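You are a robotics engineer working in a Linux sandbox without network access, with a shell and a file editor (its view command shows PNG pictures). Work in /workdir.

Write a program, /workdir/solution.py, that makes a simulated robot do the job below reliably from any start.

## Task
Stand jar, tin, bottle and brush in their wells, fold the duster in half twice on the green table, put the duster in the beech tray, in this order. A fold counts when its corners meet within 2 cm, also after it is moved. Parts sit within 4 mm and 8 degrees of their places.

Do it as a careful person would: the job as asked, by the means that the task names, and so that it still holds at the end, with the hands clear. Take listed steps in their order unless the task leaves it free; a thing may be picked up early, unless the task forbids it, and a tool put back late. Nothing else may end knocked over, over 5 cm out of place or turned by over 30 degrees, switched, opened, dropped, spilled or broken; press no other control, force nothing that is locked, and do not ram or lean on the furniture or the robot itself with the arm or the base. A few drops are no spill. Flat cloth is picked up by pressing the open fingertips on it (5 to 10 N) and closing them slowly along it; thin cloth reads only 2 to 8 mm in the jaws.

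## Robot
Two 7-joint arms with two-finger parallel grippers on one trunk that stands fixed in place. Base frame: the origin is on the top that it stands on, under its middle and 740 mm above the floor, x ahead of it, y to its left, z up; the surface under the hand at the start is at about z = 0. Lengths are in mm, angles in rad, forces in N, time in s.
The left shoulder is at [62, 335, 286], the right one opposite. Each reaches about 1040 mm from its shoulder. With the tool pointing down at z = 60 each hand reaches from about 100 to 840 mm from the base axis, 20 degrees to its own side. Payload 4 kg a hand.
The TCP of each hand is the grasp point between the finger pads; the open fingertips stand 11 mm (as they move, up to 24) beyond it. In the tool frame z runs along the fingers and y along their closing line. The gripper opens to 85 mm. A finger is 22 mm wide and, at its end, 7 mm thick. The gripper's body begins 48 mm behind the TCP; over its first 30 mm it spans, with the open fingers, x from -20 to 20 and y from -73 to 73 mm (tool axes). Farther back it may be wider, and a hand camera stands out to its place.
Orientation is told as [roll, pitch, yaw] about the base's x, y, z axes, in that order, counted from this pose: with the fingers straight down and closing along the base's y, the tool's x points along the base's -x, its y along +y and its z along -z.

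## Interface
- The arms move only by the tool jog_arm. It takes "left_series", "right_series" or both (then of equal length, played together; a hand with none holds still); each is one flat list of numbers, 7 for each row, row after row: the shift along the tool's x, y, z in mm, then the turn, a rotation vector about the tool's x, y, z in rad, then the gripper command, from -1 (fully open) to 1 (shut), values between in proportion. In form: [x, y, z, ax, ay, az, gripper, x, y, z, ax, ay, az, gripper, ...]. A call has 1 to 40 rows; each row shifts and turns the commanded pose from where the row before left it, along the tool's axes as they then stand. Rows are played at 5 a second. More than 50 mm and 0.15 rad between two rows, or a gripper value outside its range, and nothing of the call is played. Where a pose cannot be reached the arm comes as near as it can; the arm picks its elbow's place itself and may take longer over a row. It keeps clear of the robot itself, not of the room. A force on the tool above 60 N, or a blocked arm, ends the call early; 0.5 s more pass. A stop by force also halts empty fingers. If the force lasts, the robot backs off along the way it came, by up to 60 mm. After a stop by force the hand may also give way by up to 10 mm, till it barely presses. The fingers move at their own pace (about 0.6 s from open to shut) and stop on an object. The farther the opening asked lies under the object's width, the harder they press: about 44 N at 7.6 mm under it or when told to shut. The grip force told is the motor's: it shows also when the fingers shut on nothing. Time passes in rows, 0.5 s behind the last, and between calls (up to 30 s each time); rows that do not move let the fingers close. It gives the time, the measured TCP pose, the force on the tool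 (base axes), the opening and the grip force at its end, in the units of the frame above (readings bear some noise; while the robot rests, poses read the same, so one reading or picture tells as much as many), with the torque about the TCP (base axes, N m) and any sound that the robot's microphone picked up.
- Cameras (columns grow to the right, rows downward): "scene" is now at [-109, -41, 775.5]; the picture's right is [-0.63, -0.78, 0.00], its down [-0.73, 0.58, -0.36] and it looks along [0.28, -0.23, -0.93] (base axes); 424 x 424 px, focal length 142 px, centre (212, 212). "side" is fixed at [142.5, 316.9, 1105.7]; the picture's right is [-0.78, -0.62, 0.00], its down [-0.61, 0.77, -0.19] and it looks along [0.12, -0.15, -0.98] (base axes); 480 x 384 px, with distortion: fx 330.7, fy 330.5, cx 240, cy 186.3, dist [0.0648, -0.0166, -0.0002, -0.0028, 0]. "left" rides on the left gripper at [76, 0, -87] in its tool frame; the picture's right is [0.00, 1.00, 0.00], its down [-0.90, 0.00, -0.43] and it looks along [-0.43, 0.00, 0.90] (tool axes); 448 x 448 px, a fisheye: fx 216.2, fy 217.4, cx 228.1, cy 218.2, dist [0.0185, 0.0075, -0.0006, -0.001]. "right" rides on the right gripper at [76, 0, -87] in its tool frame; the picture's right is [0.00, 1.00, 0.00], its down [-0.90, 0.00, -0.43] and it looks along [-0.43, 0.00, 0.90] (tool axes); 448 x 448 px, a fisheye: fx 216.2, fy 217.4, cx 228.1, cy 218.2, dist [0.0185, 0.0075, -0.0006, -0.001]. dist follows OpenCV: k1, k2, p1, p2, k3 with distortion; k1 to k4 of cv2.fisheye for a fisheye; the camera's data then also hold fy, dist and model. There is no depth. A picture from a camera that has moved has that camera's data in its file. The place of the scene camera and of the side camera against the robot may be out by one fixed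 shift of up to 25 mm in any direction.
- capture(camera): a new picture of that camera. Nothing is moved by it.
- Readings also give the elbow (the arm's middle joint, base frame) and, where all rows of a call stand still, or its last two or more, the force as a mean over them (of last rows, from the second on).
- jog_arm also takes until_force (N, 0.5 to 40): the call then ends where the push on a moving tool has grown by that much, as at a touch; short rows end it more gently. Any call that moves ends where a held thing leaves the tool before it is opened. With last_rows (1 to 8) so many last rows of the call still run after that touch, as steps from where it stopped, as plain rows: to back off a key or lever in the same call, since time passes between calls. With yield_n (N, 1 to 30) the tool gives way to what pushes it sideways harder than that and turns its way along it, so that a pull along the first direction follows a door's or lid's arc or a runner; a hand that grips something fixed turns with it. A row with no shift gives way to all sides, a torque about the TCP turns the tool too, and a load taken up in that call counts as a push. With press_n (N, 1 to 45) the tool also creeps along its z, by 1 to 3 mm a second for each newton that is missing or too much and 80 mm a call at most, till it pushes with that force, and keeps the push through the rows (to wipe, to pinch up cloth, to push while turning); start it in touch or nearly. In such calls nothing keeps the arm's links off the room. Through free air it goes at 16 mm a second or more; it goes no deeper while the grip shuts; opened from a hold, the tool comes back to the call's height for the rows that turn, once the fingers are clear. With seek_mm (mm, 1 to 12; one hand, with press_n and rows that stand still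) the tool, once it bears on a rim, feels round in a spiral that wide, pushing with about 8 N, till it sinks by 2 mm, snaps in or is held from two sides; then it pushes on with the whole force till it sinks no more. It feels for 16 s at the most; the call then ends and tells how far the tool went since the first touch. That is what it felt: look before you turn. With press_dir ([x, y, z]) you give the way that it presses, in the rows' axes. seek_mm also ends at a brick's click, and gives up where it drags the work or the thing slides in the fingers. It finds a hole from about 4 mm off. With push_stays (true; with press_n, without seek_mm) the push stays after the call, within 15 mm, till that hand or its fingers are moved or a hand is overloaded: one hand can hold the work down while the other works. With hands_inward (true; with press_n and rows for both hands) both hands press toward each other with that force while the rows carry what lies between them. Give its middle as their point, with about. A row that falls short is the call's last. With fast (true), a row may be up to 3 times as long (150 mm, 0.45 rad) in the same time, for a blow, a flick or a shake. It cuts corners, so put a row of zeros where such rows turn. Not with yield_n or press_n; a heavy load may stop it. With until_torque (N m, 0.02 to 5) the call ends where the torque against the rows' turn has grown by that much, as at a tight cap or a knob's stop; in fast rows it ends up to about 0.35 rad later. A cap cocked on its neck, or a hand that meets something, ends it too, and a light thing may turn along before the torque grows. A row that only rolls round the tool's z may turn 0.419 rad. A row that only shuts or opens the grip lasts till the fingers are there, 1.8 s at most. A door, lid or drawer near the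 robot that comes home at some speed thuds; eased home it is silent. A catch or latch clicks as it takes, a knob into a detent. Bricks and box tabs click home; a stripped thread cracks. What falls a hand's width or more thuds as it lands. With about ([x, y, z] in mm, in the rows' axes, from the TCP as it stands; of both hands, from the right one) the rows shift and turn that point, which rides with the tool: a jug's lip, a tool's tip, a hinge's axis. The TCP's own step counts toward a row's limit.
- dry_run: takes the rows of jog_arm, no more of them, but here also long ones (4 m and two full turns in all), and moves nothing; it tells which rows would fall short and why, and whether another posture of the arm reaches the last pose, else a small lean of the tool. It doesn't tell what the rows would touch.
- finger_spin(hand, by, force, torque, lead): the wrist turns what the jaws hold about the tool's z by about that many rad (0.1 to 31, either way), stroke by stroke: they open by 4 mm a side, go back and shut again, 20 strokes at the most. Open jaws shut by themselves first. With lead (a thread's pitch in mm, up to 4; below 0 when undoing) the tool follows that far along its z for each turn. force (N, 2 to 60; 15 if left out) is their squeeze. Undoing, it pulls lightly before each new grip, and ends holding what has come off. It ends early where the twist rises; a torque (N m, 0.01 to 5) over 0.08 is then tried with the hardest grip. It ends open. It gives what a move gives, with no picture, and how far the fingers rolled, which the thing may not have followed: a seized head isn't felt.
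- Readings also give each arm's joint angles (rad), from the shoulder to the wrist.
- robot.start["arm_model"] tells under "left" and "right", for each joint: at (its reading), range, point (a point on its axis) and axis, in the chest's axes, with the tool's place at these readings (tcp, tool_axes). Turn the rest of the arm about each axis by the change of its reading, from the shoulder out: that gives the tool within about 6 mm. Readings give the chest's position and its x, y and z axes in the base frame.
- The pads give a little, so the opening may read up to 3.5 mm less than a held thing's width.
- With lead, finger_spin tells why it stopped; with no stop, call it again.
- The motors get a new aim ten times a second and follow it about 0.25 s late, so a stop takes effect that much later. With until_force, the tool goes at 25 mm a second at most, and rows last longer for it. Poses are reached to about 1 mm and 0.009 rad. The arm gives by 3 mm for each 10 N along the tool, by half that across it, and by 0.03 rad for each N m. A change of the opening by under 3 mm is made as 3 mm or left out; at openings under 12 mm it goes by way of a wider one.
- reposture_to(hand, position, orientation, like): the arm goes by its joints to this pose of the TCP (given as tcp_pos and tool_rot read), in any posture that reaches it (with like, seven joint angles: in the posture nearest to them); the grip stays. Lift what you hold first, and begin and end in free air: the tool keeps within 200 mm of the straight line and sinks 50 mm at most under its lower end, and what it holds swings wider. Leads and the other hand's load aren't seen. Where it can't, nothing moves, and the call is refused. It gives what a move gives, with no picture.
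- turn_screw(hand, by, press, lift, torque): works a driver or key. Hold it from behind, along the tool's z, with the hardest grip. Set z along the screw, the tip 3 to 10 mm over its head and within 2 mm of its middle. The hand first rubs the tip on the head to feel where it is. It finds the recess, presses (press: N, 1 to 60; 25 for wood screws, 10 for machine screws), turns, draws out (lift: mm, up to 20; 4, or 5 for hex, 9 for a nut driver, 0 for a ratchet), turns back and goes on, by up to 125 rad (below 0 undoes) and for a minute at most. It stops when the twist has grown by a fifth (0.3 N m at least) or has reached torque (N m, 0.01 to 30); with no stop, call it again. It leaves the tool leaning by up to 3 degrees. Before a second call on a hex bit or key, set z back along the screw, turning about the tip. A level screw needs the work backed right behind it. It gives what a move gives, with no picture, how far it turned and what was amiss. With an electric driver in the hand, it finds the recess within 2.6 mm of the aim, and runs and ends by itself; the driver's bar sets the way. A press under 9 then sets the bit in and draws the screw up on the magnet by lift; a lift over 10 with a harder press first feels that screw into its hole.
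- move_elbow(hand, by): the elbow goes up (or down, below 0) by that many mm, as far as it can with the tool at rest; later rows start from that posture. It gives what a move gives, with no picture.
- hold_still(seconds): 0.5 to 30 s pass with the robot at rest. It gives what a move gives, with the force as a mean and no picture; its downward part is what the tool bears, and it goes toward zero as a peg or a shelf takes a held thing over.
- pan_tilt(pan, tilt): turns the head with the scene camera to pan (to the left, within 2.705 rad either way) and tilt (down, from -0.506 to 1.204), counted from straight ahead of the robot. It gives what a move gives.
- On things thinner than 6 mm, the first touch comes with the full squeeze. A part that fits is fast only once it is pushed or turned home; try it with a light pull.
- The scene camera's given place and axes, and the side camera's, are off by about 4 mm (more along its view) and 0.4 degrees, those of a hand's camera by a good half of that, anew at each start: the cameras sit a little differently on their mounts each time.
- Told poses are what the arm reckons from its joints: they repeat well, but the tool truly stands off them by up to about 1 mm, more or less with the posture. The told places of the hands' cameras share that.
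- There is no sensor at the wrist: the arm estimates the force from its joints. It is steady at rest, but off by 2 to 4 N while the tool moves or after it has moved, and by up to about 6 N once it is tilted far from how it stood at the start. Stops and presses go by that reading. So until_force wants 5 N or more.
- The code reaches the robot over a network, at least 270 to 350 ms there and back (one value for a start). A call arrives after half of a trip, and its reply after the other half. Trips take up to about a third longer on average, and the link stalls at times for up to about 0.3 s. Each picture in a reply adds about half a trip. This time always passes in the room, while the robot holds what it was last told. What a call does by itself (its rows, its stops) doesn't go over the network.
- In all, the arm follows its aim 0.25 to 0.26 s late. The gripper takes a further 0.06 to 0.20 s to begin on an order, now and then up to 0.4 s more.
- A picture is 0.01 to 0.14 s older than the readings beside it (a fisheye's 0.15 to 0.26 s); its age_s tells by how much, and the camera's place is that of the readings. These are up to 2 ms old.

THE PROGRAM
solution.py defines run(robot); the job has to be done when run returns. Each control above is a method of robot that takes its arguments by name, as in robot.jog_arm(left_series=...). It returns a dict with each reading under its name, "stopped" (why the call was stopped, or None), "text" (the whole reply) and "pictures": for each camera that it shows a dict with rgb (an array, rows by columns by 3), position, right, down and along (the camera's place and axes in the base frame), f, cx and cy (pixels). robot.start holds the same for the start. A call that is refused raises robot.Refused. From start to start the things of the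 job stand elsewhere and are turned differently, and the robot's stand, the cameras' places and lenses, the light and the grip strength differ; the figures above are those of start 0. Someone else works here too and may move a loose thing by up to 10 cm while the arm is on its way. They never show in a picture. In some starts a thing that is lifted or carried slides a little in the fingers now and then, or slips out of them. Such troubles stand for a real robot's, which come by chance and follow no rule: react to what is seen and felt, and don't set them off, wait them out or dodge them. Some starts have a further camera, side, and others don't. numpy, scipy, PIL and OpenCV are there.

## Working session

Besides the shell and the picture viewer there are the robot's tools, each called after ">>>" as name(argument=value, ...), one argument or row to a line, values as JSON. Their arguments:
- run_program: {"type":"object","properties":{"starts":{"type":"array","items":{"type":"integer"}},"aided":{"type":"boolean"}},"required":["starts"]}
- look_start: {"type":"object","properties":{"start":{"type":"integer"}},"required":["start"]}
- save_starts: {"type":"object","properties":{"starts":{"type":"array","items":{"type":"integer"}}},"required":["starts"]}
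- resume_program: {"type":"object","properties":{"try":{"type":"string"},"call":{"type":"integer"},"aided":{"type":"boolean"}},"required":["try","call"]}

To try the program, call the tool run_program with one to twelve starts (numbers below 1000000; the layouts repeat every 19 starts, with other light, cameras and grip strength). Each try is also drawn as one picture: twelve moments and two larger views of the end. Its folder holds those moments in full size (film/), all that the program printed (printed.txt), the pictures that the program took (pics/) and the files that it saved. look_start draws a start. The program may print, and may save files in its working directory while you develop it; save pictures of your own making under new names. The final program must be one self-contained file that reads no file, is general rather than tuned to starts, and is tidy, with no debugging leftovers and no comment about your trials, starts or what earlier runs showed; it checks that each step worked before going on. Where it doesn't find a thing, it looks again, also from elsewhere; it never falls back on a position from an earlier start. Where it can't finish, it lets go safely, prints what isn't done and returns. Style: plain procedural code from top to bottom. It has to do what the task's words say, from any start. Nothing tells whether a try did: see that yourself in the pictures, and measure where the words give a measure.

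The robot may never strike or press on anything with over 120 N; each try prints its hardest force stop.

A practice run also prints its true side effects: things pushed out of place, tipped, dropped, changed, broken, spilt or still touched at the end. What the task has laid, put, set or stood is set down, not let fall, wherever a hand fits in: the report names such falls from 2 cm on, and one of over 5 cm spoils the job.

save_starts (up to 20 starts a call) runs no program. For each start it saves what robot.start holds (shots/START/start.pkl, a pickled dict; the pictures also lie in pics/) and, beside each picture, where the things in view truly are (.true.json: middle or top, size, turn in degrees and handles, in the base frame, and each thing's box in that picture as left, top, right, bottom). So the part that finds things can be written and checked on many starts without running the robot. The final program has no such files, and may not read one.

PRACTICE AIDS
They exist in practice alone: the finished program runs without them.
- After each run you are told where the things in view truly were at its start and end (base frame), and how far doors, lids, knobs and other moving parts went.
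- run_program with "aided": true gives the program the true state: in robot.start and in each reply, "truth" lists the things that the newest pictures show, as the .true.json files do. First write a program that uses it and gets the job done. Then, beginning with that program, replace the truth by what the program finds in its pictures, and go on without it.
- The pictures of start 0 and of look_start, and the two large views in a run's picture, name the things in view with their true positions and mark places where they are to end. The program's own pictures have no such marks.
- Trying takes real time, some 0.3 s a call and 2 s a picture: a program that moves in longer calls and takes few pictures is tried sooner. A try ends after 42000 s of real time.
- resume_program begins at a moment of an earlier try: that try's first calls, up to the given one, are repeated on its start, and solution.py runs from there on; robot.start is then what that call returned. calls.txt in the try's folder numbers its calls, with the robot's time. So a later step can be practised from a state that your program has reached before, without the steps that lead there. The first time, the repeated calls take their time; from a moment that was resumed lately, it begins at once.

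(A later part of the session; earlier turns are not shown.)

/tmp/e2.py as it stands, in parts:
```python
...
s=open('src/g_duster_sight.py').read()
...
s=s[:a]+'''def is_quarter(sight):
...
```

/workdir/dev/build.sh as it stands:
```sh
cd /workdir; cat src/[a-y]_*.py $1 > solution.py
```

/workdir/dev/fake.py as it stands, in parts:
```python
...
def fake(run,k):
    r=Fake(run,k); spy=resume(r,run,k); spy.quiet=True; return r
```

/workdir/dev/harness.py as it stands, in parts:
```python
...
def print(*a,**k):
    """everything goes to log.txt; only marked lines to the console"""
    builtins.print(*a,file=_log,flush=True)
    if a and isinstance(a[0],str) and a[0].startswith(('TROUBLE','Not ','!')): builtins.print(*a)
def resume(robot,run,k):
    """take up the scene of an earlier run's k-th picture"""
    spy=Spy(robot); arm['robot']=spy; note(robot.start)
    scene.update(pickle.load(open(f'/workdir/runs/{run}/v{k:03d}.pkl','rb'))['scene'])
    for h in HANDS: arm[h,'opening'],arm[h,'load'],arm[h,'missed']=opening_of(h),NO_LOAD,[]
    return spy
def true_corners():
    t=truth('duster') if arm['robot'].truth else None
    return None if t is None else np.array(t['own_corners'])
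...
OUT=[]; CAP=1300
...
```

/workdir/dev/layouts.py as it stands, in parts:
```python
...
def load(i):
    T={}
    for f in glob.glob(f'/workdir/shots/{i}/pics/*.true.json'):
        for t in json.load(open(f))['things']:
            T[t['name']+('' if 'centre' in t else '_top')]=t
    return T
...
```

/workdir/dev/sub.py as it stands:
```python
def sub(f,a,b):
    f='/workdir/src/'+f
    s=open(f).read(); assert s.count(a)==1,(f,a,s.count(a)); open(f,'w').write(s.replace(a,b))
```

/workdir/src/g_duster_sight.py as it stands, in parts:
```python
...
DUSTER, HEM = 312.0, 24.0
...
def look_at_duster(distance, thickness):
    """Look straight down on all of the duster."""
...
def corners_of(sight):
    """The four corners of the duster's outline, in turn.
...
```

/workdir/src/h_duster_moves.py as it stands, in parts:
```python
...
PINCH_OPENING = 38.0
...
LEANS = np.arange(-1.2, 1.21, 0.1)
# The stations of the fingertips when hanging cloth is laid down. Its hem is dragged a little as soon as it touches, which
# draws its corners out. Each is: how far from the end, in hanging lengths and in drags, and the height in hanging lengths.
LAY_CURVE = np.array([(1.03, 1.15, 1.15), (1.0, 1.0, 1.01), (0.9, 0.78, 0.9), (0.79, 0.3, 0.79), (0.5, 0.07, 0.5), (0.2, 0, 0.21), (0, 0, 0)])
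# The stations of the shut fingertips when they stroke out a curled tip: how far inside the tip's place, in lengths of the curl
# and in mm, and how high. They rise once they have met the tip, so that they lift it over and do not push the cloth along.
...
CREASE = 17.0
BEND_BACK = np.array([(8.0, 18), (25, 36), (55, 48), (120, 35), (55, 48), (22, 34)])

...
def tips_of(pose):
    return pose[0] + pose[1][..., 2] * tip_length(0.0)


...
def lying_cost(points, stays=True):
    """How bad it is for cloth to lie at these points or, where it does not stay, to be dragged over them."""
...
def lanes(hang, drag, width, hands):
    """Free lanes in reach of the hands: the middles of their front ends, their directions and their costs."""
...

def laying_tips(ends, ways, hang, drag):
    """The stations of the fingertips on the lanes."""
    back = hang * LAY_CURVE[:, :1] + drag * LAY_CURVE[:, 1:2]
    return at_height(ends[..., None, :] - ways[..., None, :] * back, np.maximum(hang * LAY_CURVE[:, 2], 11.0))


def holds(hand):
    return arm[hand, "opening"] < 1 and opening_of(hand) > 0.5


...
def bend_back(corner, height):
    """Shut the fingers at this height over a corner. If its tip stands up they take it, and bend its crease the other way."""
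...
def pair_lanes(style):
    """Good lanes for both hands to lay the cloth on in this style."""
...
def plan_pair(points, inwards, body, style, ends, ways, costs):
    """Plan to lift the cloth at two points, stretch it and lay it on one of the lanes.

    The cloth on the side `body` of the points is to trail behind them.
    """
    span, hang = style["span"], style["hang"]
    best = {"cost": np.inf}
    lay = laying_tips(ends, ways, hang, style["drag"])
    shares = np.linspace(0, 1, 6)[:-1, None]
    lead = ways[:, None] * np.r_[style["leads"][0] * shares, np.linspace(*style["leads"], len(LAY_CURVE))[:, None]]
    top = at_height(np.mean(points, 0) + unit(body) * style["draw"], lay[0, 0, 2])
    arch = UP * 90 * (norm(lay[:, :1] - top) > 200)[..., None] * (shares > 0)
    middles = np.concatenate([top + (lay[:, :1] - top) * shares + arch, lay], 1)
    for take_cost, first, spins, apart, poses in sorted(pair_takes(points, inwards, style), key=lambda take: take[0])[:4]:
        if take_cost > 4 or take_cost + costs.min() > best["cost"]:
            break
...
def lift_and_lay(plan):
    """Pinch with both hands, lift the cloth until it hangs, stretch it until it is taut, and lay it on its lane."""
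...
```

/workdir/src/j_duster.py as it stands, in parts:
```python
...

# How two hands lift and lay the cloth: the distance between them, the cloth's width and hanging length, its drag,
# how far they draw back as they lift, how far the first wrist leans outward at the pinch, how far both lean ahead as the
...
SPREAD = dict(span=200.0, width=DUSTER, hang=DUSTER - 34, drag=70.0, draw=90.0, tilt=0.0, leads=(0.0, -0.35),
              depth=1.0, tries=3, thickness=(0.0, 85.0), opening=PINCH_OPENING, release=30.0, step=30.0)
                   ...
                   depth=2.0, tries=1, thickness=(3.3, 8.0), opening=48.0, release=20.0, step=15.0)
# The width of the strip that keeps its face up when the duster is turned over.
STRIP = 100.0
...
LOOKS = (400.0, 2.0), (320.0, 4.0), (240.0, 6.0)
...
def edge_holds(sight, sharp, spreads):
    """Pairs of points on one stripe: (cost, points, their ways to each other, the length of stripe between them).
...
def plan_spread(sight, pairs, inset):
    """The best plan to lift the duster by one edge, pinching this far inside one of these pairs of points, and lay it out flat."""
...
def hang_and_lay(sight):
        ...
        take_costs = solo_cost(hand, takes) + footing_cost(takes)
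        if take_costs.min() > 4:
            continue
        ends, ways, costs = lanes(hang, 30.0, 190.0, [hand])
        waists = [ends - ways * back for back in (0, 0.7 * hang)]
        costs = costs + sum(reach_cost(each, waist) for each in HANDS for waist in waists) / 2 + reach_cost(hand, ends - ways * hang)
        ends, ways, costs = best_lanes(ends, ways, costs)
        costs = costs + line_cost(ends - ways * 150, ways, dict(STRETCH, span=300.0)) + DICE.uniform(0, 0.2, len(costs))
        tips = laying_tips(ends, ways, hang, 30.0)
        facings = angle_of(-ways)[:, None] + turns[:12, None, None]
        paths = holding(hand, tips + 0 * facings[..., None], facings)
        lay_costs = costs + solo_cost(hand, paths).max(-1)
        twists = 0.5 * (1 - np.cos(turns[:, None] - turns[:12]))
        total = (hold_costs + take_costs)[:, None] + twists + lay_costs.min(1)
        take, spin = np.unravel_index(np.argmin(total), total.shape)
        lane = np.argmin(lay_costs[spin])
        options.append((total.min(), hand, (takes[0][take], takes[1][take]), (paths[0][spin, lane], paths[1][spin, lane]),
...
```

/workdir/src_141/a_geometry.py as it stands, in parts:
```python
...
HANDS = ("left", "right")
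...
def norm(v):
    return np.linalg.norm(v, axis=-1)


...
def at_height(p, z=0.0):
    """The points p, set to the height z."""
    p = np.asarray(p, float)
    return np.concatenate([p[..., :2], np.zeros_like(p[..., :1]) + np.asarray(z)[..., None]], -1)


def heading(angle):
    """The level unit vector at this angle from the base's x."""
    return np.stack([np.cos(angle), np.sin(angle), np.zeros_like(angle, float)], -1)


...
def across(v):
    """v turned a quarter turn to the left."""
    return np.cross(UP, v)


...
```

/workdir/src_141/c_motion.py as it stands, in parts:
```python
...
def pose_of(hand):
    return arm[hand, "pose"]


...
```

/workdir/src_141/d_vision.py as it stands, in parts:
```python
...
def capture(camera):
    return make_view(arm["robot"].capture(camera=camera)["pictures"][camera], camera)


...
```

```bash
cd /workdir; grep -v "^line\|^edge\|^pressed" runs/144_start114/log.txt | cut -c1-210
```

```text
sight v001 t=628 area 0.64 whole True [(1.02, [591.0, 154.0]), (1.02, [335.0, 50.0]), (1.02, [510.0, 245.0]), (0.99, [404.0, -9.0])]
   true [[510.0, 279.0, 1.0], [318.0, 47.0, 12.0], [370.0, -11.0, 7.0], [597.0, 183.0, 3.0]] 0.62 gaps [301, 322, 78, 130, 311, 299]
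corners [([510.0, 278.0], -1.9, True), ([302.0, 47.0], 7.7, True), ([444.0, -88.0], 2.4, False), ([661.0, 132.0], 6.5, False)]
close 7.7 10.5
bend left 0.71 [302.  45.   0.] [-0.03  0.3   0.  ]
pair 0.79 184 [[563.0, 139.0, 0.0], [425.0, 16.0, 0.0]] -> [[345.0, 355.0, 11.0], [215.0, 225.0, 11.0]] [-0.71  0.71  0.  ]
lifted [2.3, 2.0]
sight v004 t=706 area 0.99 whole True [(1.02, [542.0, 199.0]), (1.02, [350.0, 22.0]), (1.02, [172.0, 214.0]), (0.95, [359.0, 388.0])]
   true [[578.0, 197.0, 1.0], [348.0, 10.0, 1.0], [140.0, 216.0, 7.0], [358.0, 419.0, 1.0]] 0.97 gaps [296, 438, 293, 313, 409, 298]
corners [([359.0, 420.0], 2.0, True), ([139.0, 217.0], 0.0, True), ([347.0, -10.0], 12.5, True), ([575.0, 199.0], -2.4, True)]
stroke left 0.01 [347. -10.   0.] [ 0. -0.  0.]
sight v006 t=731 area 0.99 whole True [(1.02, [541.0, 197.0]), (1.02, [349.0, 20.0]), (1.02, [171.0, 213.0]), (0.98, [359.0, 387.0])]
   true [[578.0, 197.0, 1.0], [348.0, 10.0, 1.0], [140.0, 216.0, 7.0], [358.0, 419.0, 1.0]] 0.97 gaps [296, 438, 293, 313, 409, 298]
corners [([359.0, 419.0], 3.8, True), ([138.0, 215.0], -0.5, True), ([346.0, -12.0], 11.6, True), ([574.0, 197.0], -1.6, True)]
turn plan 0.73
pair 0.73 275 [[420.0, 335.0, 0.0], [218.0, 149.0, 0.0]] -> [[637.0, 127.0, 11.0], [443.0, -67.0, 11.0]] [ 0.71 -0.71  0.  ]
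lifted [2.3, 2.3]
sight v007 t=779 area 0.66 whole True [(1.02, [335.0, 55.0]), (1.02, [585.0, 170.0]), (1.02, [524.0, 241.0]), (1.0, [398.0, -15.0]), (0.58, [558.0, 157.0])]
   true [[526.0, 275.0, 1.0], [319.0, 55.0, 14.0], [365.0, -12.0, 9.0], [586.0, 203.0, 3.0]] 0.66 gaps [302, 329, 81, 94, 305, 308]
corners [([527.0, 273.0], -2.6, True), ([302.0, 55.0], 7.9, True), ([440.0, -90.0], -1.5, False), ([665.0, 132.0], 0.5, False)]
close 7.9 9.3
bend left 0.4 [303.  56.   0.] [0.  0.2 0. ]
back plan 1.12
pair 1.12 168 [[539.0, 128.0, 0.0], [421.0, 9.0, 0.0]] -> [[339.0, 349.0, 11.0], [221.0, 231.0, 11.0]] [-0.71  0.71  0.  ]
lifted [0.7, 2.0]
sight v010 t=858 area 0.91 whole True [(1.02, [556.0, 222.0]), (1.02, [188.0, 227.0]), (1.02, [370.0, 42.0])]
   true [[591.0, 221.0, 1.0], [370.0, 28.0, 1.0], [155.0, 226.0, 7.0], [362.0, 316.0, 1.0]] 0.88 gaps [293, 436, 292, 248, 288, 226]
corners [([380.0, 441.0], 75.6, False), ([155.0, 230.0], 0.1, True), ([370.0, 10.0], 11.1, True), ([588.0, 224.0], -2.7, True)]
stroke left 0.01 [370.  10.   0.] [ 0. -0.  0.]
sight v012 t=882 area 0.90 whole True [(1.02, [555.0, 220.0]), (1.02, [187.0, 225.0]), (1.02, [369.0, 41.0])]
   true [[591.0, 221.0, 1.0], [369.0, 29.0, 1.0], [155.0, 226.0, 7.0], [362.0, 316.0, 1.0]] 0.88 gaps [294, 436, 291, 248, 287, 226]
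corners [([377.0, 437.0], 74.2, False), ([155.0, 228.0], -0.0, True), ([369.0, 8.0], 10.8, True), ([587.0, 223.0], -1.3, True)]
turn plan 0.67
pair 0.67 278 [[446.0, 343.0, 0.0], [247.0, 149.0, 0.0]] -> [[638.0, 128.0, 11.0], [442.0, -68.0, 11.0]] [ 0.71 -0.71  0.  ]
lifted [2.3, 2.3]
sight v013 t=934 area 0.61 whole True [(1.02, [570.0, 176.0]), (1.02, [344.0, 39.0]), (1.02, [529.0, 230.0]), (1.0, [387.0, -5.0])]
   true [[531.0, 264.0, 1.0], [327.0, 39.0, 13.0], [355.0, -6.0, 11.0], [562.0, 198.0, 17.0]] 0.6 gaps [304, 322, 53, 75, 284, 291]
corners [([532.0, 262.0], -1.8, True), ([311.0, 39.0], 6.8, True), ([440.0, -91.0], -1.1, False), ([661.0, 134.0], -1.4, False)]
close 6.8 7.2
bend right 0.68 [312.  39.   0.] [-0.  -0.4  0. ]
back plan 0.78
pair 0.78 188 [[544.0, 151.0, 0.0], [409.0, 20.0, 0.0]] -> [[346.0, 356.0, 11.0], [214.0, 224.0, 11.0]] [-0.71  0.71  0.  ]
lifted [2.3, 2.0]
sight v016 t=1027 area 0.95 whole True [(1.02, [552.0, 219.0]), (1.02, [180.0, 213.0]), (0.77, [363.0, 46.0])]
   true [[587.0, 218.0, 1.0], [360.0, 31.0, 1.0], [147.0, 208.0, 4.0], [355.0, 385.0, 1.0]] 0.91 gaps [294, 440, 277, 286, 354, 273]
! b1(-16z12>-0z12,1.3) s1(-20z1>-20z1) C[1z1,9z1] T[-50z14,-45z3] b1(-16z14>1z8,1.6) s1(-18z1>-19z1) C[-31z1,-82z1] T[-56z13,-60z17] b1(-15z13>-0z6,1.3) cap
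```

```bash
cd /workdir; cat > dev/x65.py <<'E'
def run(robot):
    global BEND_BACK,LAY_CURVE
    V=json.load(open('/workdir/dev/var.json')); v=V.pop(0); json.dump(V,open('/tmp/var_next.json','w'))
    spy=resume(robot,'141_start114',47); spy.quiet=True
    BEND_BACK=np.array(v['bend'],float)
    sight=look_at_duster(*LOOKS[0]); C=true_corners(); way=heading(-np.pi/4)
    corner=min(corners_of(sight),key=lambda c:norm((c['tip']-C[1])[:2]))
    bend_back(corner,v.get('h',5.))
    if v.get('drag'):
        SPREAD['drag']=v['drag']
        if 'curve' in v: LAY_CURVE=np.array(v['curve'])
        front = np.max(sight["outline"] @ way)
        strip = dict(sight, mask=sight["mask"] & (sight["points"] @ way > front - 40),
                 traces=[trace for trace in sight["traces"] if np.abs(trace @ way - front + STRIP - HEM).max() < 40])
        plan=plan_spread(strip, edge_holds(strip, [], 0), 0.0); print('! cost',plan['cost'])
        global carry
        _carry=carry; n=[0]
        def carry(paths,step):
            _carry(paths,step); n[0]+=1
            if n[0]==2:
                capture('scene'); C=true_corners(); m=np.mean([tips_of(pose_of(h)) for h in HANDS],0); w=plan['way']
                print('! hanging',m.round(),[(round((c-m)@w),round((c-m)@across(w)),round((c-m)[2])) for c in C])
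        lift_and_lay(plan)
        sight=look_at_duster(*LOOKS[0]); C=true_corners()
        for c in corners_of(sight):
            i=np.argmin(norm((C-c['tip'])[:,:2])); OUT.append(f"c{i}:{c['short']:.0f}/{(C[i]-c['tip'])@c['outward']:.0f}z{C[i,2]:.0f}")
    print('!',v,' '.join(OUT))
E
sh dev/build.sh "src/z_run.py dev/harness.py dev/x63.py dev/x65.py"
echo '[{"bend":[[8,18],[25,36],[55,40],[80,24],[110,12],[55,44],[22,34]]}]' > dev/var.json
```

```text
(no output)
```

>>> resume_program(
  try="141_start114",
  call=204,
  aided=true,
)

```text
start 114: the program ran to its end; ended at 656 s after 10 calls; force stops 0; side effects: none; picture: runs/145_start114/film.png
truly, at the start (base frame, mm): oak holder middle [177.0, 73.0, 14.0], turned -39.0 degrees; beeswax jar middle [340.0, -3.0, 27.0], turned 108.0 degrees; polish tin middle [149.0, -131.0, 43.0], turned -45.0 degrees; oil bottle middle [254.0, -228.0, 15.0], turned -135.0 degrees; stubby brush middle [270.0, -52.0, 53.0], turned 97.0 degrees; duster middle [434.0, 460.0, 25.0], its own corners [[389.0, 485.0, 1.0], [495.0, 543.0, 7.0], [527.0, 482.0, 1.0], [379.0, 440.0, 1.0]], 17% lying open; green table top [88.0, 138.0, 0.0], turned 45.0 degrees; beech tray top [647.0, 341.0, 4.0], turned 63.0 degrees; polish board middle [230.0, -117.0, 4.0], turned 45.0 degrees; beech tray middle [647.0, 341.0, 13.0], turned 63.0 degrees
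truly, at the end (base frame, mm): oak holder middle [178.0, 74.0, 14.0], turned -40.0 degrees; beeswax jar middle [126.0, 118.0, 35.0], turned 79.0 degrees; polish tin middle [169.0, 82.0, 43.0], turned 5.0 degrees; oil bottle middle [206.0, 52.0, 50.0], turned 11.0 degrees; stubby brush middle [240.0, 23.0, 53.0], turned 116.0 degrees; duster middle [485.0, 84.0, 5.0], its own corners [[510.0, 279.0, 1.0], [302.0, 45.0, 5.0], [371.0, -11.0, 6.0], [597.0, 183.0, 3.0]], 62% lying open; green table top [88.0, 138.0, 0.0], turned 45.0 degrees; beech tray top [647.0, 341.0, 4.0], turned 63.0 degrees; polish board middle [230.0, -117.0, 4.0], turned 45.0 degrees; beech tray middle [647.0, 341.0, 13.0], turned 63.0 degrees
! {'bend': [[8, 18], [25, 36], [55, 40], [80, 24], [110, 12], [55, 44], [22, 34]]} b1(-16z12>1z5,1.3)
```

```bash
cd /workdir; echo '[{"bend":[[8,18],[25,36],[55,48],[120,35],[55,48],[22,34]],"h":5.5,"drag":170}]' > dev/var.json
```

```text
(no output)
```

>>> resume_program(
  try="141_start114",
  call=204,
  aided=true,
)

```text
start 114: the program ran to its end; ended at 707 s after 26 calls; force stops 0; side effects: none; picture: runs/146_start114/film.png
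truly, at the start (base frame, mm): oak holder middle [177.0, 73.0, 14.0], turned -39.0 degrees; beeswax jar middle [340.0, -3.0, 27.0], turned 108.0 degrees; polish tin middle [149.0, -131.0, 43.0], turned -45.0 degrees; oil bottle middle [254.0, -228.0, 15.0], turned -135.0 degrees; stubby brush middle [270.0, -52.0, 53.0], turned 97.0 degrees; duster middle [434.0, 460.0, 25.0], its own corners [[389.0, 485.0, 1.0], [495.0, 543.0, 7.0], [527.0, 482.0, 1.0], [379.0, 440.0, 1.0]], 17% lying open; green table top [88.0, 138.0, 0.0], turned 45.0 degrees; beech tray top [647.0, 341.0, 4.0], turned 63.0 degrees; polish board middle [230.0, -117.0, 4.0], turned 45.0 degrees; beech tray middle [647.0, 341.0, 13.0], turned 63.0 degrees
truly, at the end (base frame, mm): oak holder middle [178.0, 74.0, 14.0], turned -40.0 degrees; beeswax jar middle [126.0, 118.0, 35.0], turned 79.0 degrees; polish tin middle [169.0, 82.0, 43.0], turned 5.0 degrees; oil bottle middle [206.0, 52.0, 50.0], turned 11.0 degrees; stubby brush middle [240.0, 23.0, 53.0], turned 116.0 degrees; duster middle [384.0, 180.0, 2.0], its own corners [[590.0, 96.0, 1.0], [304.0, -21.0, 1.0], [185.0, 266.0, 6.0], [460.0, 381.0, 1.0]], 96% lying open; green table top [88.0, 138.0, 0.0], turned 45.0 degrees; beech tray top [647.0, 341.0, 4.0], turned 63.0 degrees
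! cost 0.941829509077144
! hanging [ 543. -146.  320.] [(18, -157, -267), (16, 145, -264), (33, 133, -1), (22, -128, -15)]
! {'bend': [[8, 18], [25, 36], [55, 48], [120, 35], [55, 48], [22, 34]], 'h': 5.5, 'drag': 170} b1(-16z12>2z7,1.3) c3:3/-2z1 c2:0/-2z6 c1:-1/3z1 c0:2/3z1
```

```bash
cd /workdir; python - <<'E'
exec(open('/workdir/dev/sub.py').read())
def cut(file,start,end,new):
    p='/workdir/src/'+file; s=open(p).read(); a=s.index(start); b=s.index(end,a); open(p,'w').write(s[:a]+new+s[b:])
cut('h_duster_moves.py','# The stations of the fingertips when hanging cloth','# The stations of the shut','''# The stations of the fingertips when hanging cloth is laid down: how far from the end and how high, in hanging lengths.
LAY_CURVE = np.array([(1.03, 1.15), (1.0, 1.01), (0.9, 0.9), (0.79, 0.79), (0.5, 0.5), (0.2, 0.21), (0, 0)])
# The hem is dragged as soon as it touches, which draws its corners out. These are the shares of that drag that are still
# to come at each station, for long cloth and for short.
EARLY_DRAG, EVEN_DRAG = (1.08, 1.0, 0.35, 0.1, 0.03, 0, 0), (1.15, 1.0, 0.78, 0.3, 0.07, 0, 0)
''')
sub('h_duster_moves.py','(55, 48), (120, 35), (55, 48), (22, 34)','(55, 40), (80, 24), (110, 12), (55, 44), (22, 34)')
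cut('h_duster_moves.py','def laying_tips','def holds','''def laying_tips(ends, ways, hang, drag, shares):
    """The stations of the fingertips on the lanes."""
    back = hang * LAY_CURVE[:, 0] + drag * np.array(shares)
    return at_height(ends[..., None, :] - ways[..., None, :] * back[:, None], np.maximum(hang * LAY_CURVE[:, 1], 11.0))


''')
sub('h_duster_moves.py','laying_tips(ends, ways, hang, style["drag"])','laying_tips(ends, ways, hang, style["drag"], style["shares"])')
sub('j_duster.py','laying_tips(ends, ways, hang, 30.0)','laying_tips(ends, ways, hang, 30.0, EVEN_DRAG)')
cut('j_duster.py','# How two hands lift and lay','# The width of the strip','''# How two hands lift and lay the cloth: the distance between them, the cloth's width and hanging length, its drag and how that
# is shared out, how far they draw back as they lift, how far the first wrist leans outward at the pinch, how far both lean ahead
# as the laying begins and ends (which keeps the lower layers from ending short), how deep they press, how often they may try,
# the least and the most that the first should hold, their openings before and after, and their pace.
SPREAD = dict(span=200.0, width=DUSTER, hang=DUSTER - 38, drag=130.0, shares=EARLY_DRAG, draw=90.0, tilt=0.0, leads=(0.0, -0.35),
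              depth=1.0, tries=3, thickness=(0.0, 85.0), opening=PINCH_OPENING, release=30.0, step=30.0)
STRETCH = dict(SPREAD, span=330.0, width=380.0, hang=250.0, drag=40.0, shares=EVEN_DRAG, draw=0.0, leads=(0.0, 0.0))
FIRST_FOLD = dict(STRETCH, span=278.0, width=DUSTER + 24, hang=150.0, drag=150.0, tries=1, release=26.0, step=25.0)
TURN_OVER = dict(FIRST_FOLD, hang=206.0, drag=110.0, shares=EARLY_DRAG, tries=2)
SECOND_FOLD = dict(FIRST_FOLD, span=130.0, width=DUSTER / 2 + 30, hang=155.0, tilt=0.4, leads=(0.55, 0.62),
                   depth=2.0, thickness=(3.3, 8.0), opening=48.0, release=20.0, step=15.0)
''')
E
sh dev/build.sh "src/z_run.py dev/harness.py dev/x63.py"
cat > /tmp/t4.py <<'E'
exec(open('/workdir/dev/fake.py').read())
CAP=1e9; seen={}
for d in sorted(glob.glob('/workdir/runs/1[34]?_*/rec.jsonl'),reverse=True):
    run_=d.split('/')[-2]; lay=int(run_.split('start')[1])%19
    if lay in seen or lay%2!=int(sys.argv[1]): continue
    X=[x for x in map(json.loads,open(d)) if x['stage']==0 and x['area']>.9]
    if not X or not os.path.exists(d[:-9]+f'v{X[0]["v"]:03d}.pkl'): continue
    seen[lay]=1; r=fake(run_,X[0]['v']); sight=look_at_duster(*LOOKS[0]); pairs=edge_holds(sight,[],0); o=[]
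    for drag in (70.,130.):
        SPREAD['drag']=drag; p=plan_spread(sight,pairs,0.); e,w,c=pair_lanes(SPREAD)
        P=p['middle']+p['way']*np.repeat(np.linspace(-150,160,5),5)[:,None]+across(p['way'])*np.tile(np.linspace(-156,156,5),5)[:,None]
        o.append(f"drag {drag:.0f} cost {p['cost']:.2f} lane {c.min():.2f} lying {lying_cost(P):.2f} at {p['middle'][:2].round()} {p['way'][:2].round(1)}")
    builtins.print(lay,run_,' | '.join(o),flush=True)
E
(OMP_NUM_THREADS=1 python /tmp/t4.py 0 > /tmp/o0 2>&1 & OMP_NUM_THREADS=1 python /tmp/t4.py 1 > /tmp/o1 2>&1; wait); sort -n /tmp/o0 /tmp/o1
```

```text
0 144_start114 drag 70 cost 1.35 lane 0.34 lying 0.45 at [423. 127.] [ 0.7 -0.7] | drag 130 cost 1.53 lane 0.46 lying 0.07 at [377. 193.] [-0.7  0.7]
1 134_start96 drag 70 cost 0.74 lane 0.28 lying 0.27 at [325.  16.] [-1.   0.2] | drag 130 cost 0.69 lane 0.33 lying 0.25 at [345.  16.] [-1.   0.2]
2 141_start116 drag 70 cost 1.33 lane 0.34 lying 0.06 at [ 357. -240.] [-1.  0.] | drag 130 cost 1.40 lane 0.55 lying 0.49 at [ 389. -273.] [-0.9 -0.3]
3 141_start117 drag 70 cost 1.08 lane 0.17 lying 0.00 at [ 305. -144.] [-1.   0.2] | drag 130 cost 1.13 lane 0.31 lying 0.31 at [ 325. -124.] [-1.   0.2]
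4 141_start99 drag 70 cost 2.21 lane 0.85 lying 0.65 at [337. 370.] [-1.  0.] | drag 130 cost 2.29 lane 1.01 lying 0.65 at [337. 370.] [-1.  0.]
5 141_start100 drag 70 cost 0.84 lane 0.22 lying 0.23 at [ 357. -180.] [-1.  0.] | drag 130 cost 0.84 lane 0.42 lying 0.41 at [ 375. -156.] [-1.  -0.2]
6 132_start82 drag 70 cost 0.74 lane 0.42 lying 0.04 at [ 385. -366.] [-1.  -0.2] | drag 130 cost 0.73 lane 0.60 lying 0.46 at [ 415. -342.] [-0.8 -0.6]
7 141_start102 drag 70 cost 1.89 lane 1.03 lying 1.40 at [307. -60.] [-1.  0.] | drag 130 cost 1.85 lane 1.03 lying 1.15 at [274. -75.] [-0.2  1. ]
8 132_start84 drag 70 cost 1.43 lane 0.18 lying 0.03 at [ 305. -144.] [-1.   0.2] | drag 130 cost 1.45 lane 0.32 lying 0.41 at [ 345. -124.] [-1.   0.2]
9 141_start104 drag 70 cost 0.82 lane 0.17 lying 0.19 at [503. 197.] [ 0.7 -0.7] | drag 130 cost 0.98 lane 0.17 lying 0.19 at [503. 197.] [ 0.7 -0.7]
10 141_start105 drag 70 cost 0.89 lane 0.15 lying 0.05 at [ 357. -140.] [-1.  0.] | drag 130 cost 1.15 lane 0.29 lying 0.05 at [ 375. -176.] [-1.  -0.2]
11 134_start87 drag 70 cost 1.05 lane 0.19 lying 0.49 at [ 339. -123.] [-0.9 -0.3] | drag 130 cost 0.93 lane 0.34 lying 0.49 at [ 339. -123.] [-0.9 -0.3]
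12 134_start88 drag 70 cost 1.22 lane 0.20 lying 0.49 at [ 339. -153.] [-0.9 -0.3] | drag 130 cost 1.16 lane 0.36 lying 0.49 at [ 339. -153.] [-0.9 -0.3]
13 141_start108 drag 70 cost 1.88 lane 0.50 lying 0.67 at [ 315. -194.] [-1.   0.2] | drag 130 cost 1.92 lane 0.71 lying 0.67 at [ 315. -194.] [-1.   0.2]
14 141_start109 drag 70 cost 2.90 lane 1.13 lying 2.06 at [ 305. -156.] [-1.  -0.2] | drag 130 cost 2.88 lane 1.16 lying 2.06 at [ 305. -156.] [-1.  -0.2]
15 141_start110 drag 70 cost 1.47 lane 0.20 lying 0.20 at [402. 126.] [ 0.7 -0.7] | drag 130 cost 1.58 lane 0.39 lying 0.03 at [380. 159.] [-0.6  0.8]
16 134_start92 drag 70 cost 1.78 lane 0.31 lying 0.25 at [453. 340.] [ 1.  -0.1] | drag 130 cost 2.16 lane 0.59 lying 0.02 at [335. 454.] [-0.9  0.4]
17 141_start112 drag 70 cost 0.65 lane 0.11 lying 0.00 at [ 380. -127.] [0. 1.] | drag 130 cost 0.65 lane 0.22 lying 0.00 at [ 380. -127.] [0. 1.]
18 134_start94 drag 70 cost 0.87 lane 0.30 lying 0.23 at [ 357. -210.] [-1.  0.] | drag 130 cost 0.96 lane 0.52 lying 0.42 at [ 365. -202.] [-0.8 -0.6]
```

```bash
cd /workdir; sed -n '1,/^sight/p' runs/141_start108/log.txt | cut -c1-200 | head -90; echo ======; sed -n '1,/^sight/p' runs/141_start117/log.txt | cut -c1-200 | head -120
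```

```text
holder 1.82 [ 1.7  0.9 -2.6]
holder 1.86 [-3.7 -2.2 -3. ]
mount left [  2.1  -0.3  -2.9 175.3  33.3]
top jar 0.87 0.82 [357.8 249.   27. ] [0. 0. 1.]
plan jar left 0.96 True [ 0.19 -0.05  0.  ]
near jar 0.57 1.62 [-0.9 -0.7  0. ]
held jar 45.6 29.3
over jar 1.57 [ 0.3 -0.9 28. ]
down 8.8 [0.2, -0.2, 1.7]
holder 1.77 [0.2 0.5 0.4]
well jar 1.27 [3.  2.8 0. ]
top tin 0.84 1.26 [445.1 177.1  19. ] [ 1. -0.  0.]
plan tin left 0.95 None [ 0.8 -0.   0. ]
near tin 0.31 1.04 [ 4.1 -0.2  0. ]
held tin 37.7 28.6
stood -1.5
holder 1.75 [ 2.3 -0.8  3.2]
holder 1.74 [-4.4  2.4  3.7]
mount right [-2.500e+00 -1.000e-01  3.400e+00  1.755e+02  3.400e+01]
top tin 0.94 1.78 [291.6 298.4  34.5] [0. 0. 1.]
plan tin right 0.15 True [-0. -0.  0.]
near tin 0.85 1.46 [0.  0.4 0. ]
held tin 37.7 29.0
over tin 1.43 [ 0.8  0.6 28. ]
down 37.5 [-0.6, -0.4, 0.7]
   [65] jog_arm t=203.3 ['the right tool went since the first touch: [5.1, 6.3, 0.4]']
seek 37.6 [-7.1, -0.9, 5.8]
holder 1.69 [-1.  -3.1 -0.8]
over tin 1.43 [ 0.2 -0.2 28. ]
down 52.9 [-0.4, -1.2, -1.2]
   [72] jog_arm t=222.8 ['the right tool went since the first touch: [2.2, 1.3, -10.4]']
seek 42.2 [0.0, 1.6, 1.0]
holder 1.71 [-3.1 -1.8 -0.2]
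over tin 1.39 [ 0.4  0.2 28. ]
down 37.4 [-0.2, 1.0, 0.8]
   [79] jog_arm t=248.8 ['the right tool went since the first touch: [-3.6, 4.5, -1.6]']
seek 35.7 [-1.1, -6.6, 5.8]
holder 1.71 [-1.5  3.6 -0.5]
over tin 1.41 [ 0.1 -0.  28. ]
down 35.4 [-0.4, 0.4, 0.3]
   [86] jog_arm t=274.7 ['the right tool went since the first touch: [0.1, 4.2, 0.3]']
seek 35.7 [-5.6, 0.4, 7.5]
Looking again: the tin does not go into its well.
top tin 0.88 1.92 [102.4  79.7  34.5] [0. 0. 1.]
plan tin right 0.58 True [0.1  0.17 0.  ]
near tin 0.88 1.3 [0. 0. 0.]
held tin 37.9 28.8
over tin 1.38 [-1.   1.1 28. ]
down 8.0 [1.2, 0.3, 0.2]
holder 1.69 [-1.9 -0.  -0.2]
well tin 1.75 [ 0.1 -0.8  0. ]
top bottle 0.69 1.44 [ 3.391e+02 -2.000e-01  5.000e+01] [0. 0. 1.]
plan bottle right 0.0 True [-0. -0.  0.]
near bottle 0.7 1.21 [0.1 0.1 0. ]
held bottle 29.5 29.2
over bottle 1.39 [ 0.7  1.3 28. ]
down 26.5 [-0.9, 0.3, -0.1]
   [133] jog_arm t=413.2 ['the right tool went since the first touch: [-4.0, 4.7, -0.6]']
seek 26.0 [-2.7, -5.1, 7.0]
holder 1.68 [-1.8  3.2  0.2]
over bottle 1.35 [ 1.1  1.1 28. ]
down 25.9 [-0.4, 0.5, 1.9]
   [140] jog_arm t=440.1 ['the right tool went since the first touch: [4.0, -0.5, -0.4]']
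seek 25.3 [4.1, 7.3, 6.6]
holder 1.66 [-1.4 -3.5  0.1]
over bottle 1.36 [ 1.1  0.6 28. ]
down 25.2 [-0.2, 0.1, 1.5]
   [147] jog_arm t=467.0 ['the right tool went since the first touch: [5.2, 6.5, 0.0]']
seek 25.0 [-7.1, 1.9, 4.9]
holder 1.67 [ 2.9  2.3 -0.4]
over bottle 1.36 [ 1.6 -0.1 28. ]
down 27.2 [1.0, -0.1, 0.7]
   [154] jog_arm t=493.9 ['the right tool went since the first touch: [6.2, -0.4, -1.0]']
seek 26.1 [0.3, 0.0, 6.1]
Looking again: the bottle does not go into its well.
top bottle 0.71 1.15 [133.  115.5  42. ] [0. 0. 1.]
plan bottle right 0.0 True [-0. -0.  0.]
near bottle 0.83 1.24 [ 0.6 -0.1  0. ]
held bottle 29.5 29.6
over bottle 1.4 [-0.5  2.5 28. ]
down 7.6 [-1.1, -0.1, 1.5]
holder 1.57 [-1.3  1.6 -0.1]
well bottle 1.27 [0.9 0.2 0. ]
top brush 0.74 1.18 [372.4  99.2  53. ] [0. 0. 1.]
plan brush right 0.01 True [-0. -0.  0.]
near brush 0.57 1.05 [ 1.  -0.6  0. ]
held brush 21.6 29.5
over brush 1.22 [ 0.  -0.2 28. ]
down 24.9 [-0.3, 1.5, -1.4]
   [201] jog_arm t=631.3 ['the right tool went since the first touch: [4.0, 8.7, -0.5]']
======
holder 1.82 [ 3.5 -2.7  4.5]
holder 1.78 [-3.4 -2.2  4.6]
mount right [ -1.2   1.8   4.5 224.  172.8]
top jar 0.69 1.47 [378.2 207.   35. ] [0. 0. 1.]
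plan jar right 0.01 True [-0. -0.  0.]
near jar 0.58 1.36 [-0.8 -0.1  0. ]
held jar 45.5 20.0
over jar 1.54 [ 0.4 -0.2 28. ]
down 13.0 [0.5, -2.2, 0.5]
holder 1.71 [ 0. -0. -0.]
well jar 1.28 [-0.1 -1.3  0. ]
holder 1.5 [ 1.3 -1.4  4.4]
holder 1.52 [-3.1  2.1  4. ]
mount left [  0.3   1.8   4.2 223.8 172.4]
top tin 0.92 1.15 [500.  173.1  19. ] [1. 0. 0.]
plan tin left 0.22 None [0.6 0.  0. ]
near tin 0.31 0.92 [3.7 1.3 0. ]
held tin 37.5 20.7
stood -1.8
top tin 0.92 1.93 [428.3 -68.   34.5] [0. 0. 1.]
plan tin right 0.0 True [-0. -0.  0.]
near tin 0.01 0.11 [ 7.8 -7.   0. ]
Looking again: the tin is not where it was.
top tin 0.89 1.81 [ 487.5 -101.1   34.5] [0. 0. 1.]
plan tin right 0.0 True [-0. -0.  0.]
near tin 0.94 1.48 [ 0.2 -0.2  0. ]
held tin 38.0 20.1
over tin 1.42 [ 2.5 -1.4 28. ]
down 23.9 [-2.1, -1.6, -4.1]
   [90] jog_arm t=293.4 ['the right tool went since the first touch: [-4.0, -5.6, -2.9]']
seek 4.5 [7.7, -1.6, 6.2]
holder 1.63 [-0.9 -5.   0.4]
well tin 1.92 [-0.8  0.2  0. ]
top bottle 0.7 1.37 [437.2 101.5  50. ] [0. 0. 1.]
plan bottle right 0.01 True [-0. -0.  0.]
near bottle 0.65 1.44 [-0.5 -0.5  0. ]
held bottle 29.5 20.8
over bottle 1.15 [-0.1  0.7 28. ]
down 28.5 [0.3, -1.0, 2.1]
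   [105] jog_arm t=341.9 ['the right tool went since the first touch: [-4.3, 3.8, -1.4]']
seek 27.1 [-2.9, -4.4, 6.1]
holder 1.66 [-0.5 -0.3  0.1]
over bottle 1.14 [ 0.3  1.1 28. ]
down 27.0 [0.3, 0.5, 0.7]
   [112] jog_arm t=372.6 ['the right tool went since the first touch: [-6.8, 1.9, -1.7]']
seek 25.2 [-1.1, -8.8, 5.4]
holder 1.64 [-6.3  0.6  0.4]
over bottle 1.12 [-0.1  0.3 28. ]
down 27.6 [0.0, -1.8, -1.7]
   [119] jog_arm t=404.1 ['the right tool went since the first touch: [-7.5, -0.6, -1.7]']
seek 25.9 [-0.1, -7.4, 8.6]
holder 1.62 [-5.6 -0.2  0.5]
   [123] jog_arm t=412.6 ['stopped in row 9 (right hand): the held thing left the tool; the commanded pose is now the measured one']
Looking again: the right hand did not get there: stopped in row 9 (right hand): the held thing left the tool; the commanded pose is now the measured one.
top bottle 0.84 0.98 [266.2  80.7  15. ] [ 0.59 -0.81  0.  ]
plan bottle left 0.09 None [ 0.47 -0.64  0.  ]
near bottle 0.54 1.42 [-0.3  0.9  0. ]
held bottle 29.5 20.4
stood 1.4
top bottle 0.75 1.17 [241.4  33.6  42. ] [0. 0. 1.]
plan bottle right 0.01 True [-0. -0.  0.]
near bottle 0.8 1.23 [ 0.3 -1.2  0. ]
held bottle 29.5 21.1
over bottle 1.46 [ 2.3 -2.  28. ]
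holder 1.64 [ 1.6 -1.8  0.4]
over bottle 1.46 [ 0.8  0.  28. ]
down 9.0 [-1.7, -3.3, -0.1]
holder 1.56 [-0.1 -0.1  0.7]
well bottle 1.3 [0.5 0.7 0. ]
top brush 0.79 1.32 [426.8 220.8  53. ] [0. 0. 1.]
plan brush right 0.04 True [-0. -0.  0.]
near brush 0.61 1.14 [ 1.2 -1.7  0. ]
held brush 21.5 20.2
over brush 1.16 [ 0. -1. 28.]
down 22.8 [-0.9, -2.7, 0.1]
holder 1.55 [-0.8 -0.8  0.7]
over brush 1.3 [-0.8 -1.6 28. ]
down 22.3 [0.1, -1.5, 0.9]
holder 1.55 [-0.7 -0.4  1. ]
over brush 1.27 [ 0.8 -1.7 28. ]
down 21.7 [-1.1, -1.6, -0.4]
holder 1.53 [ 0.1 -0.3  0.9]
over brush 1.27 [-0.1 -0.9 28. ]
down 20.5 [0.4, -1.2, 0.4]
Looking again: the brush does not go into its well.
top brush 0.81 1.6 [305.3 252.5  45. ] [0. 0. 1.]
plan brush right 0.02 True [-0. -0.  0.]
near brush 0.87 1.26 [ 1.1 -0.4  0. ]
held brush 22.0 20.5
over brush 1.01 [ 1.8  3.8 28. ]
holder 0.71 [-2.4  6.6 -0.4]
holder 1.56 [-0.3 -0.6  0.8]
over brush 1.35 [ 0.9 -0.7 28. ]
down 9.5 [-1.4, -1.0, 0.9]
holder 1.37 [-0.1  0.2  1.1]
well brush 1.23 [0.3 0.3 0. ]
tray 1.49 [375. 720.   0.] 17.3
sight v080 t=744 area 0.19 whole True [(0.66, [136.0, 747.0])]
```

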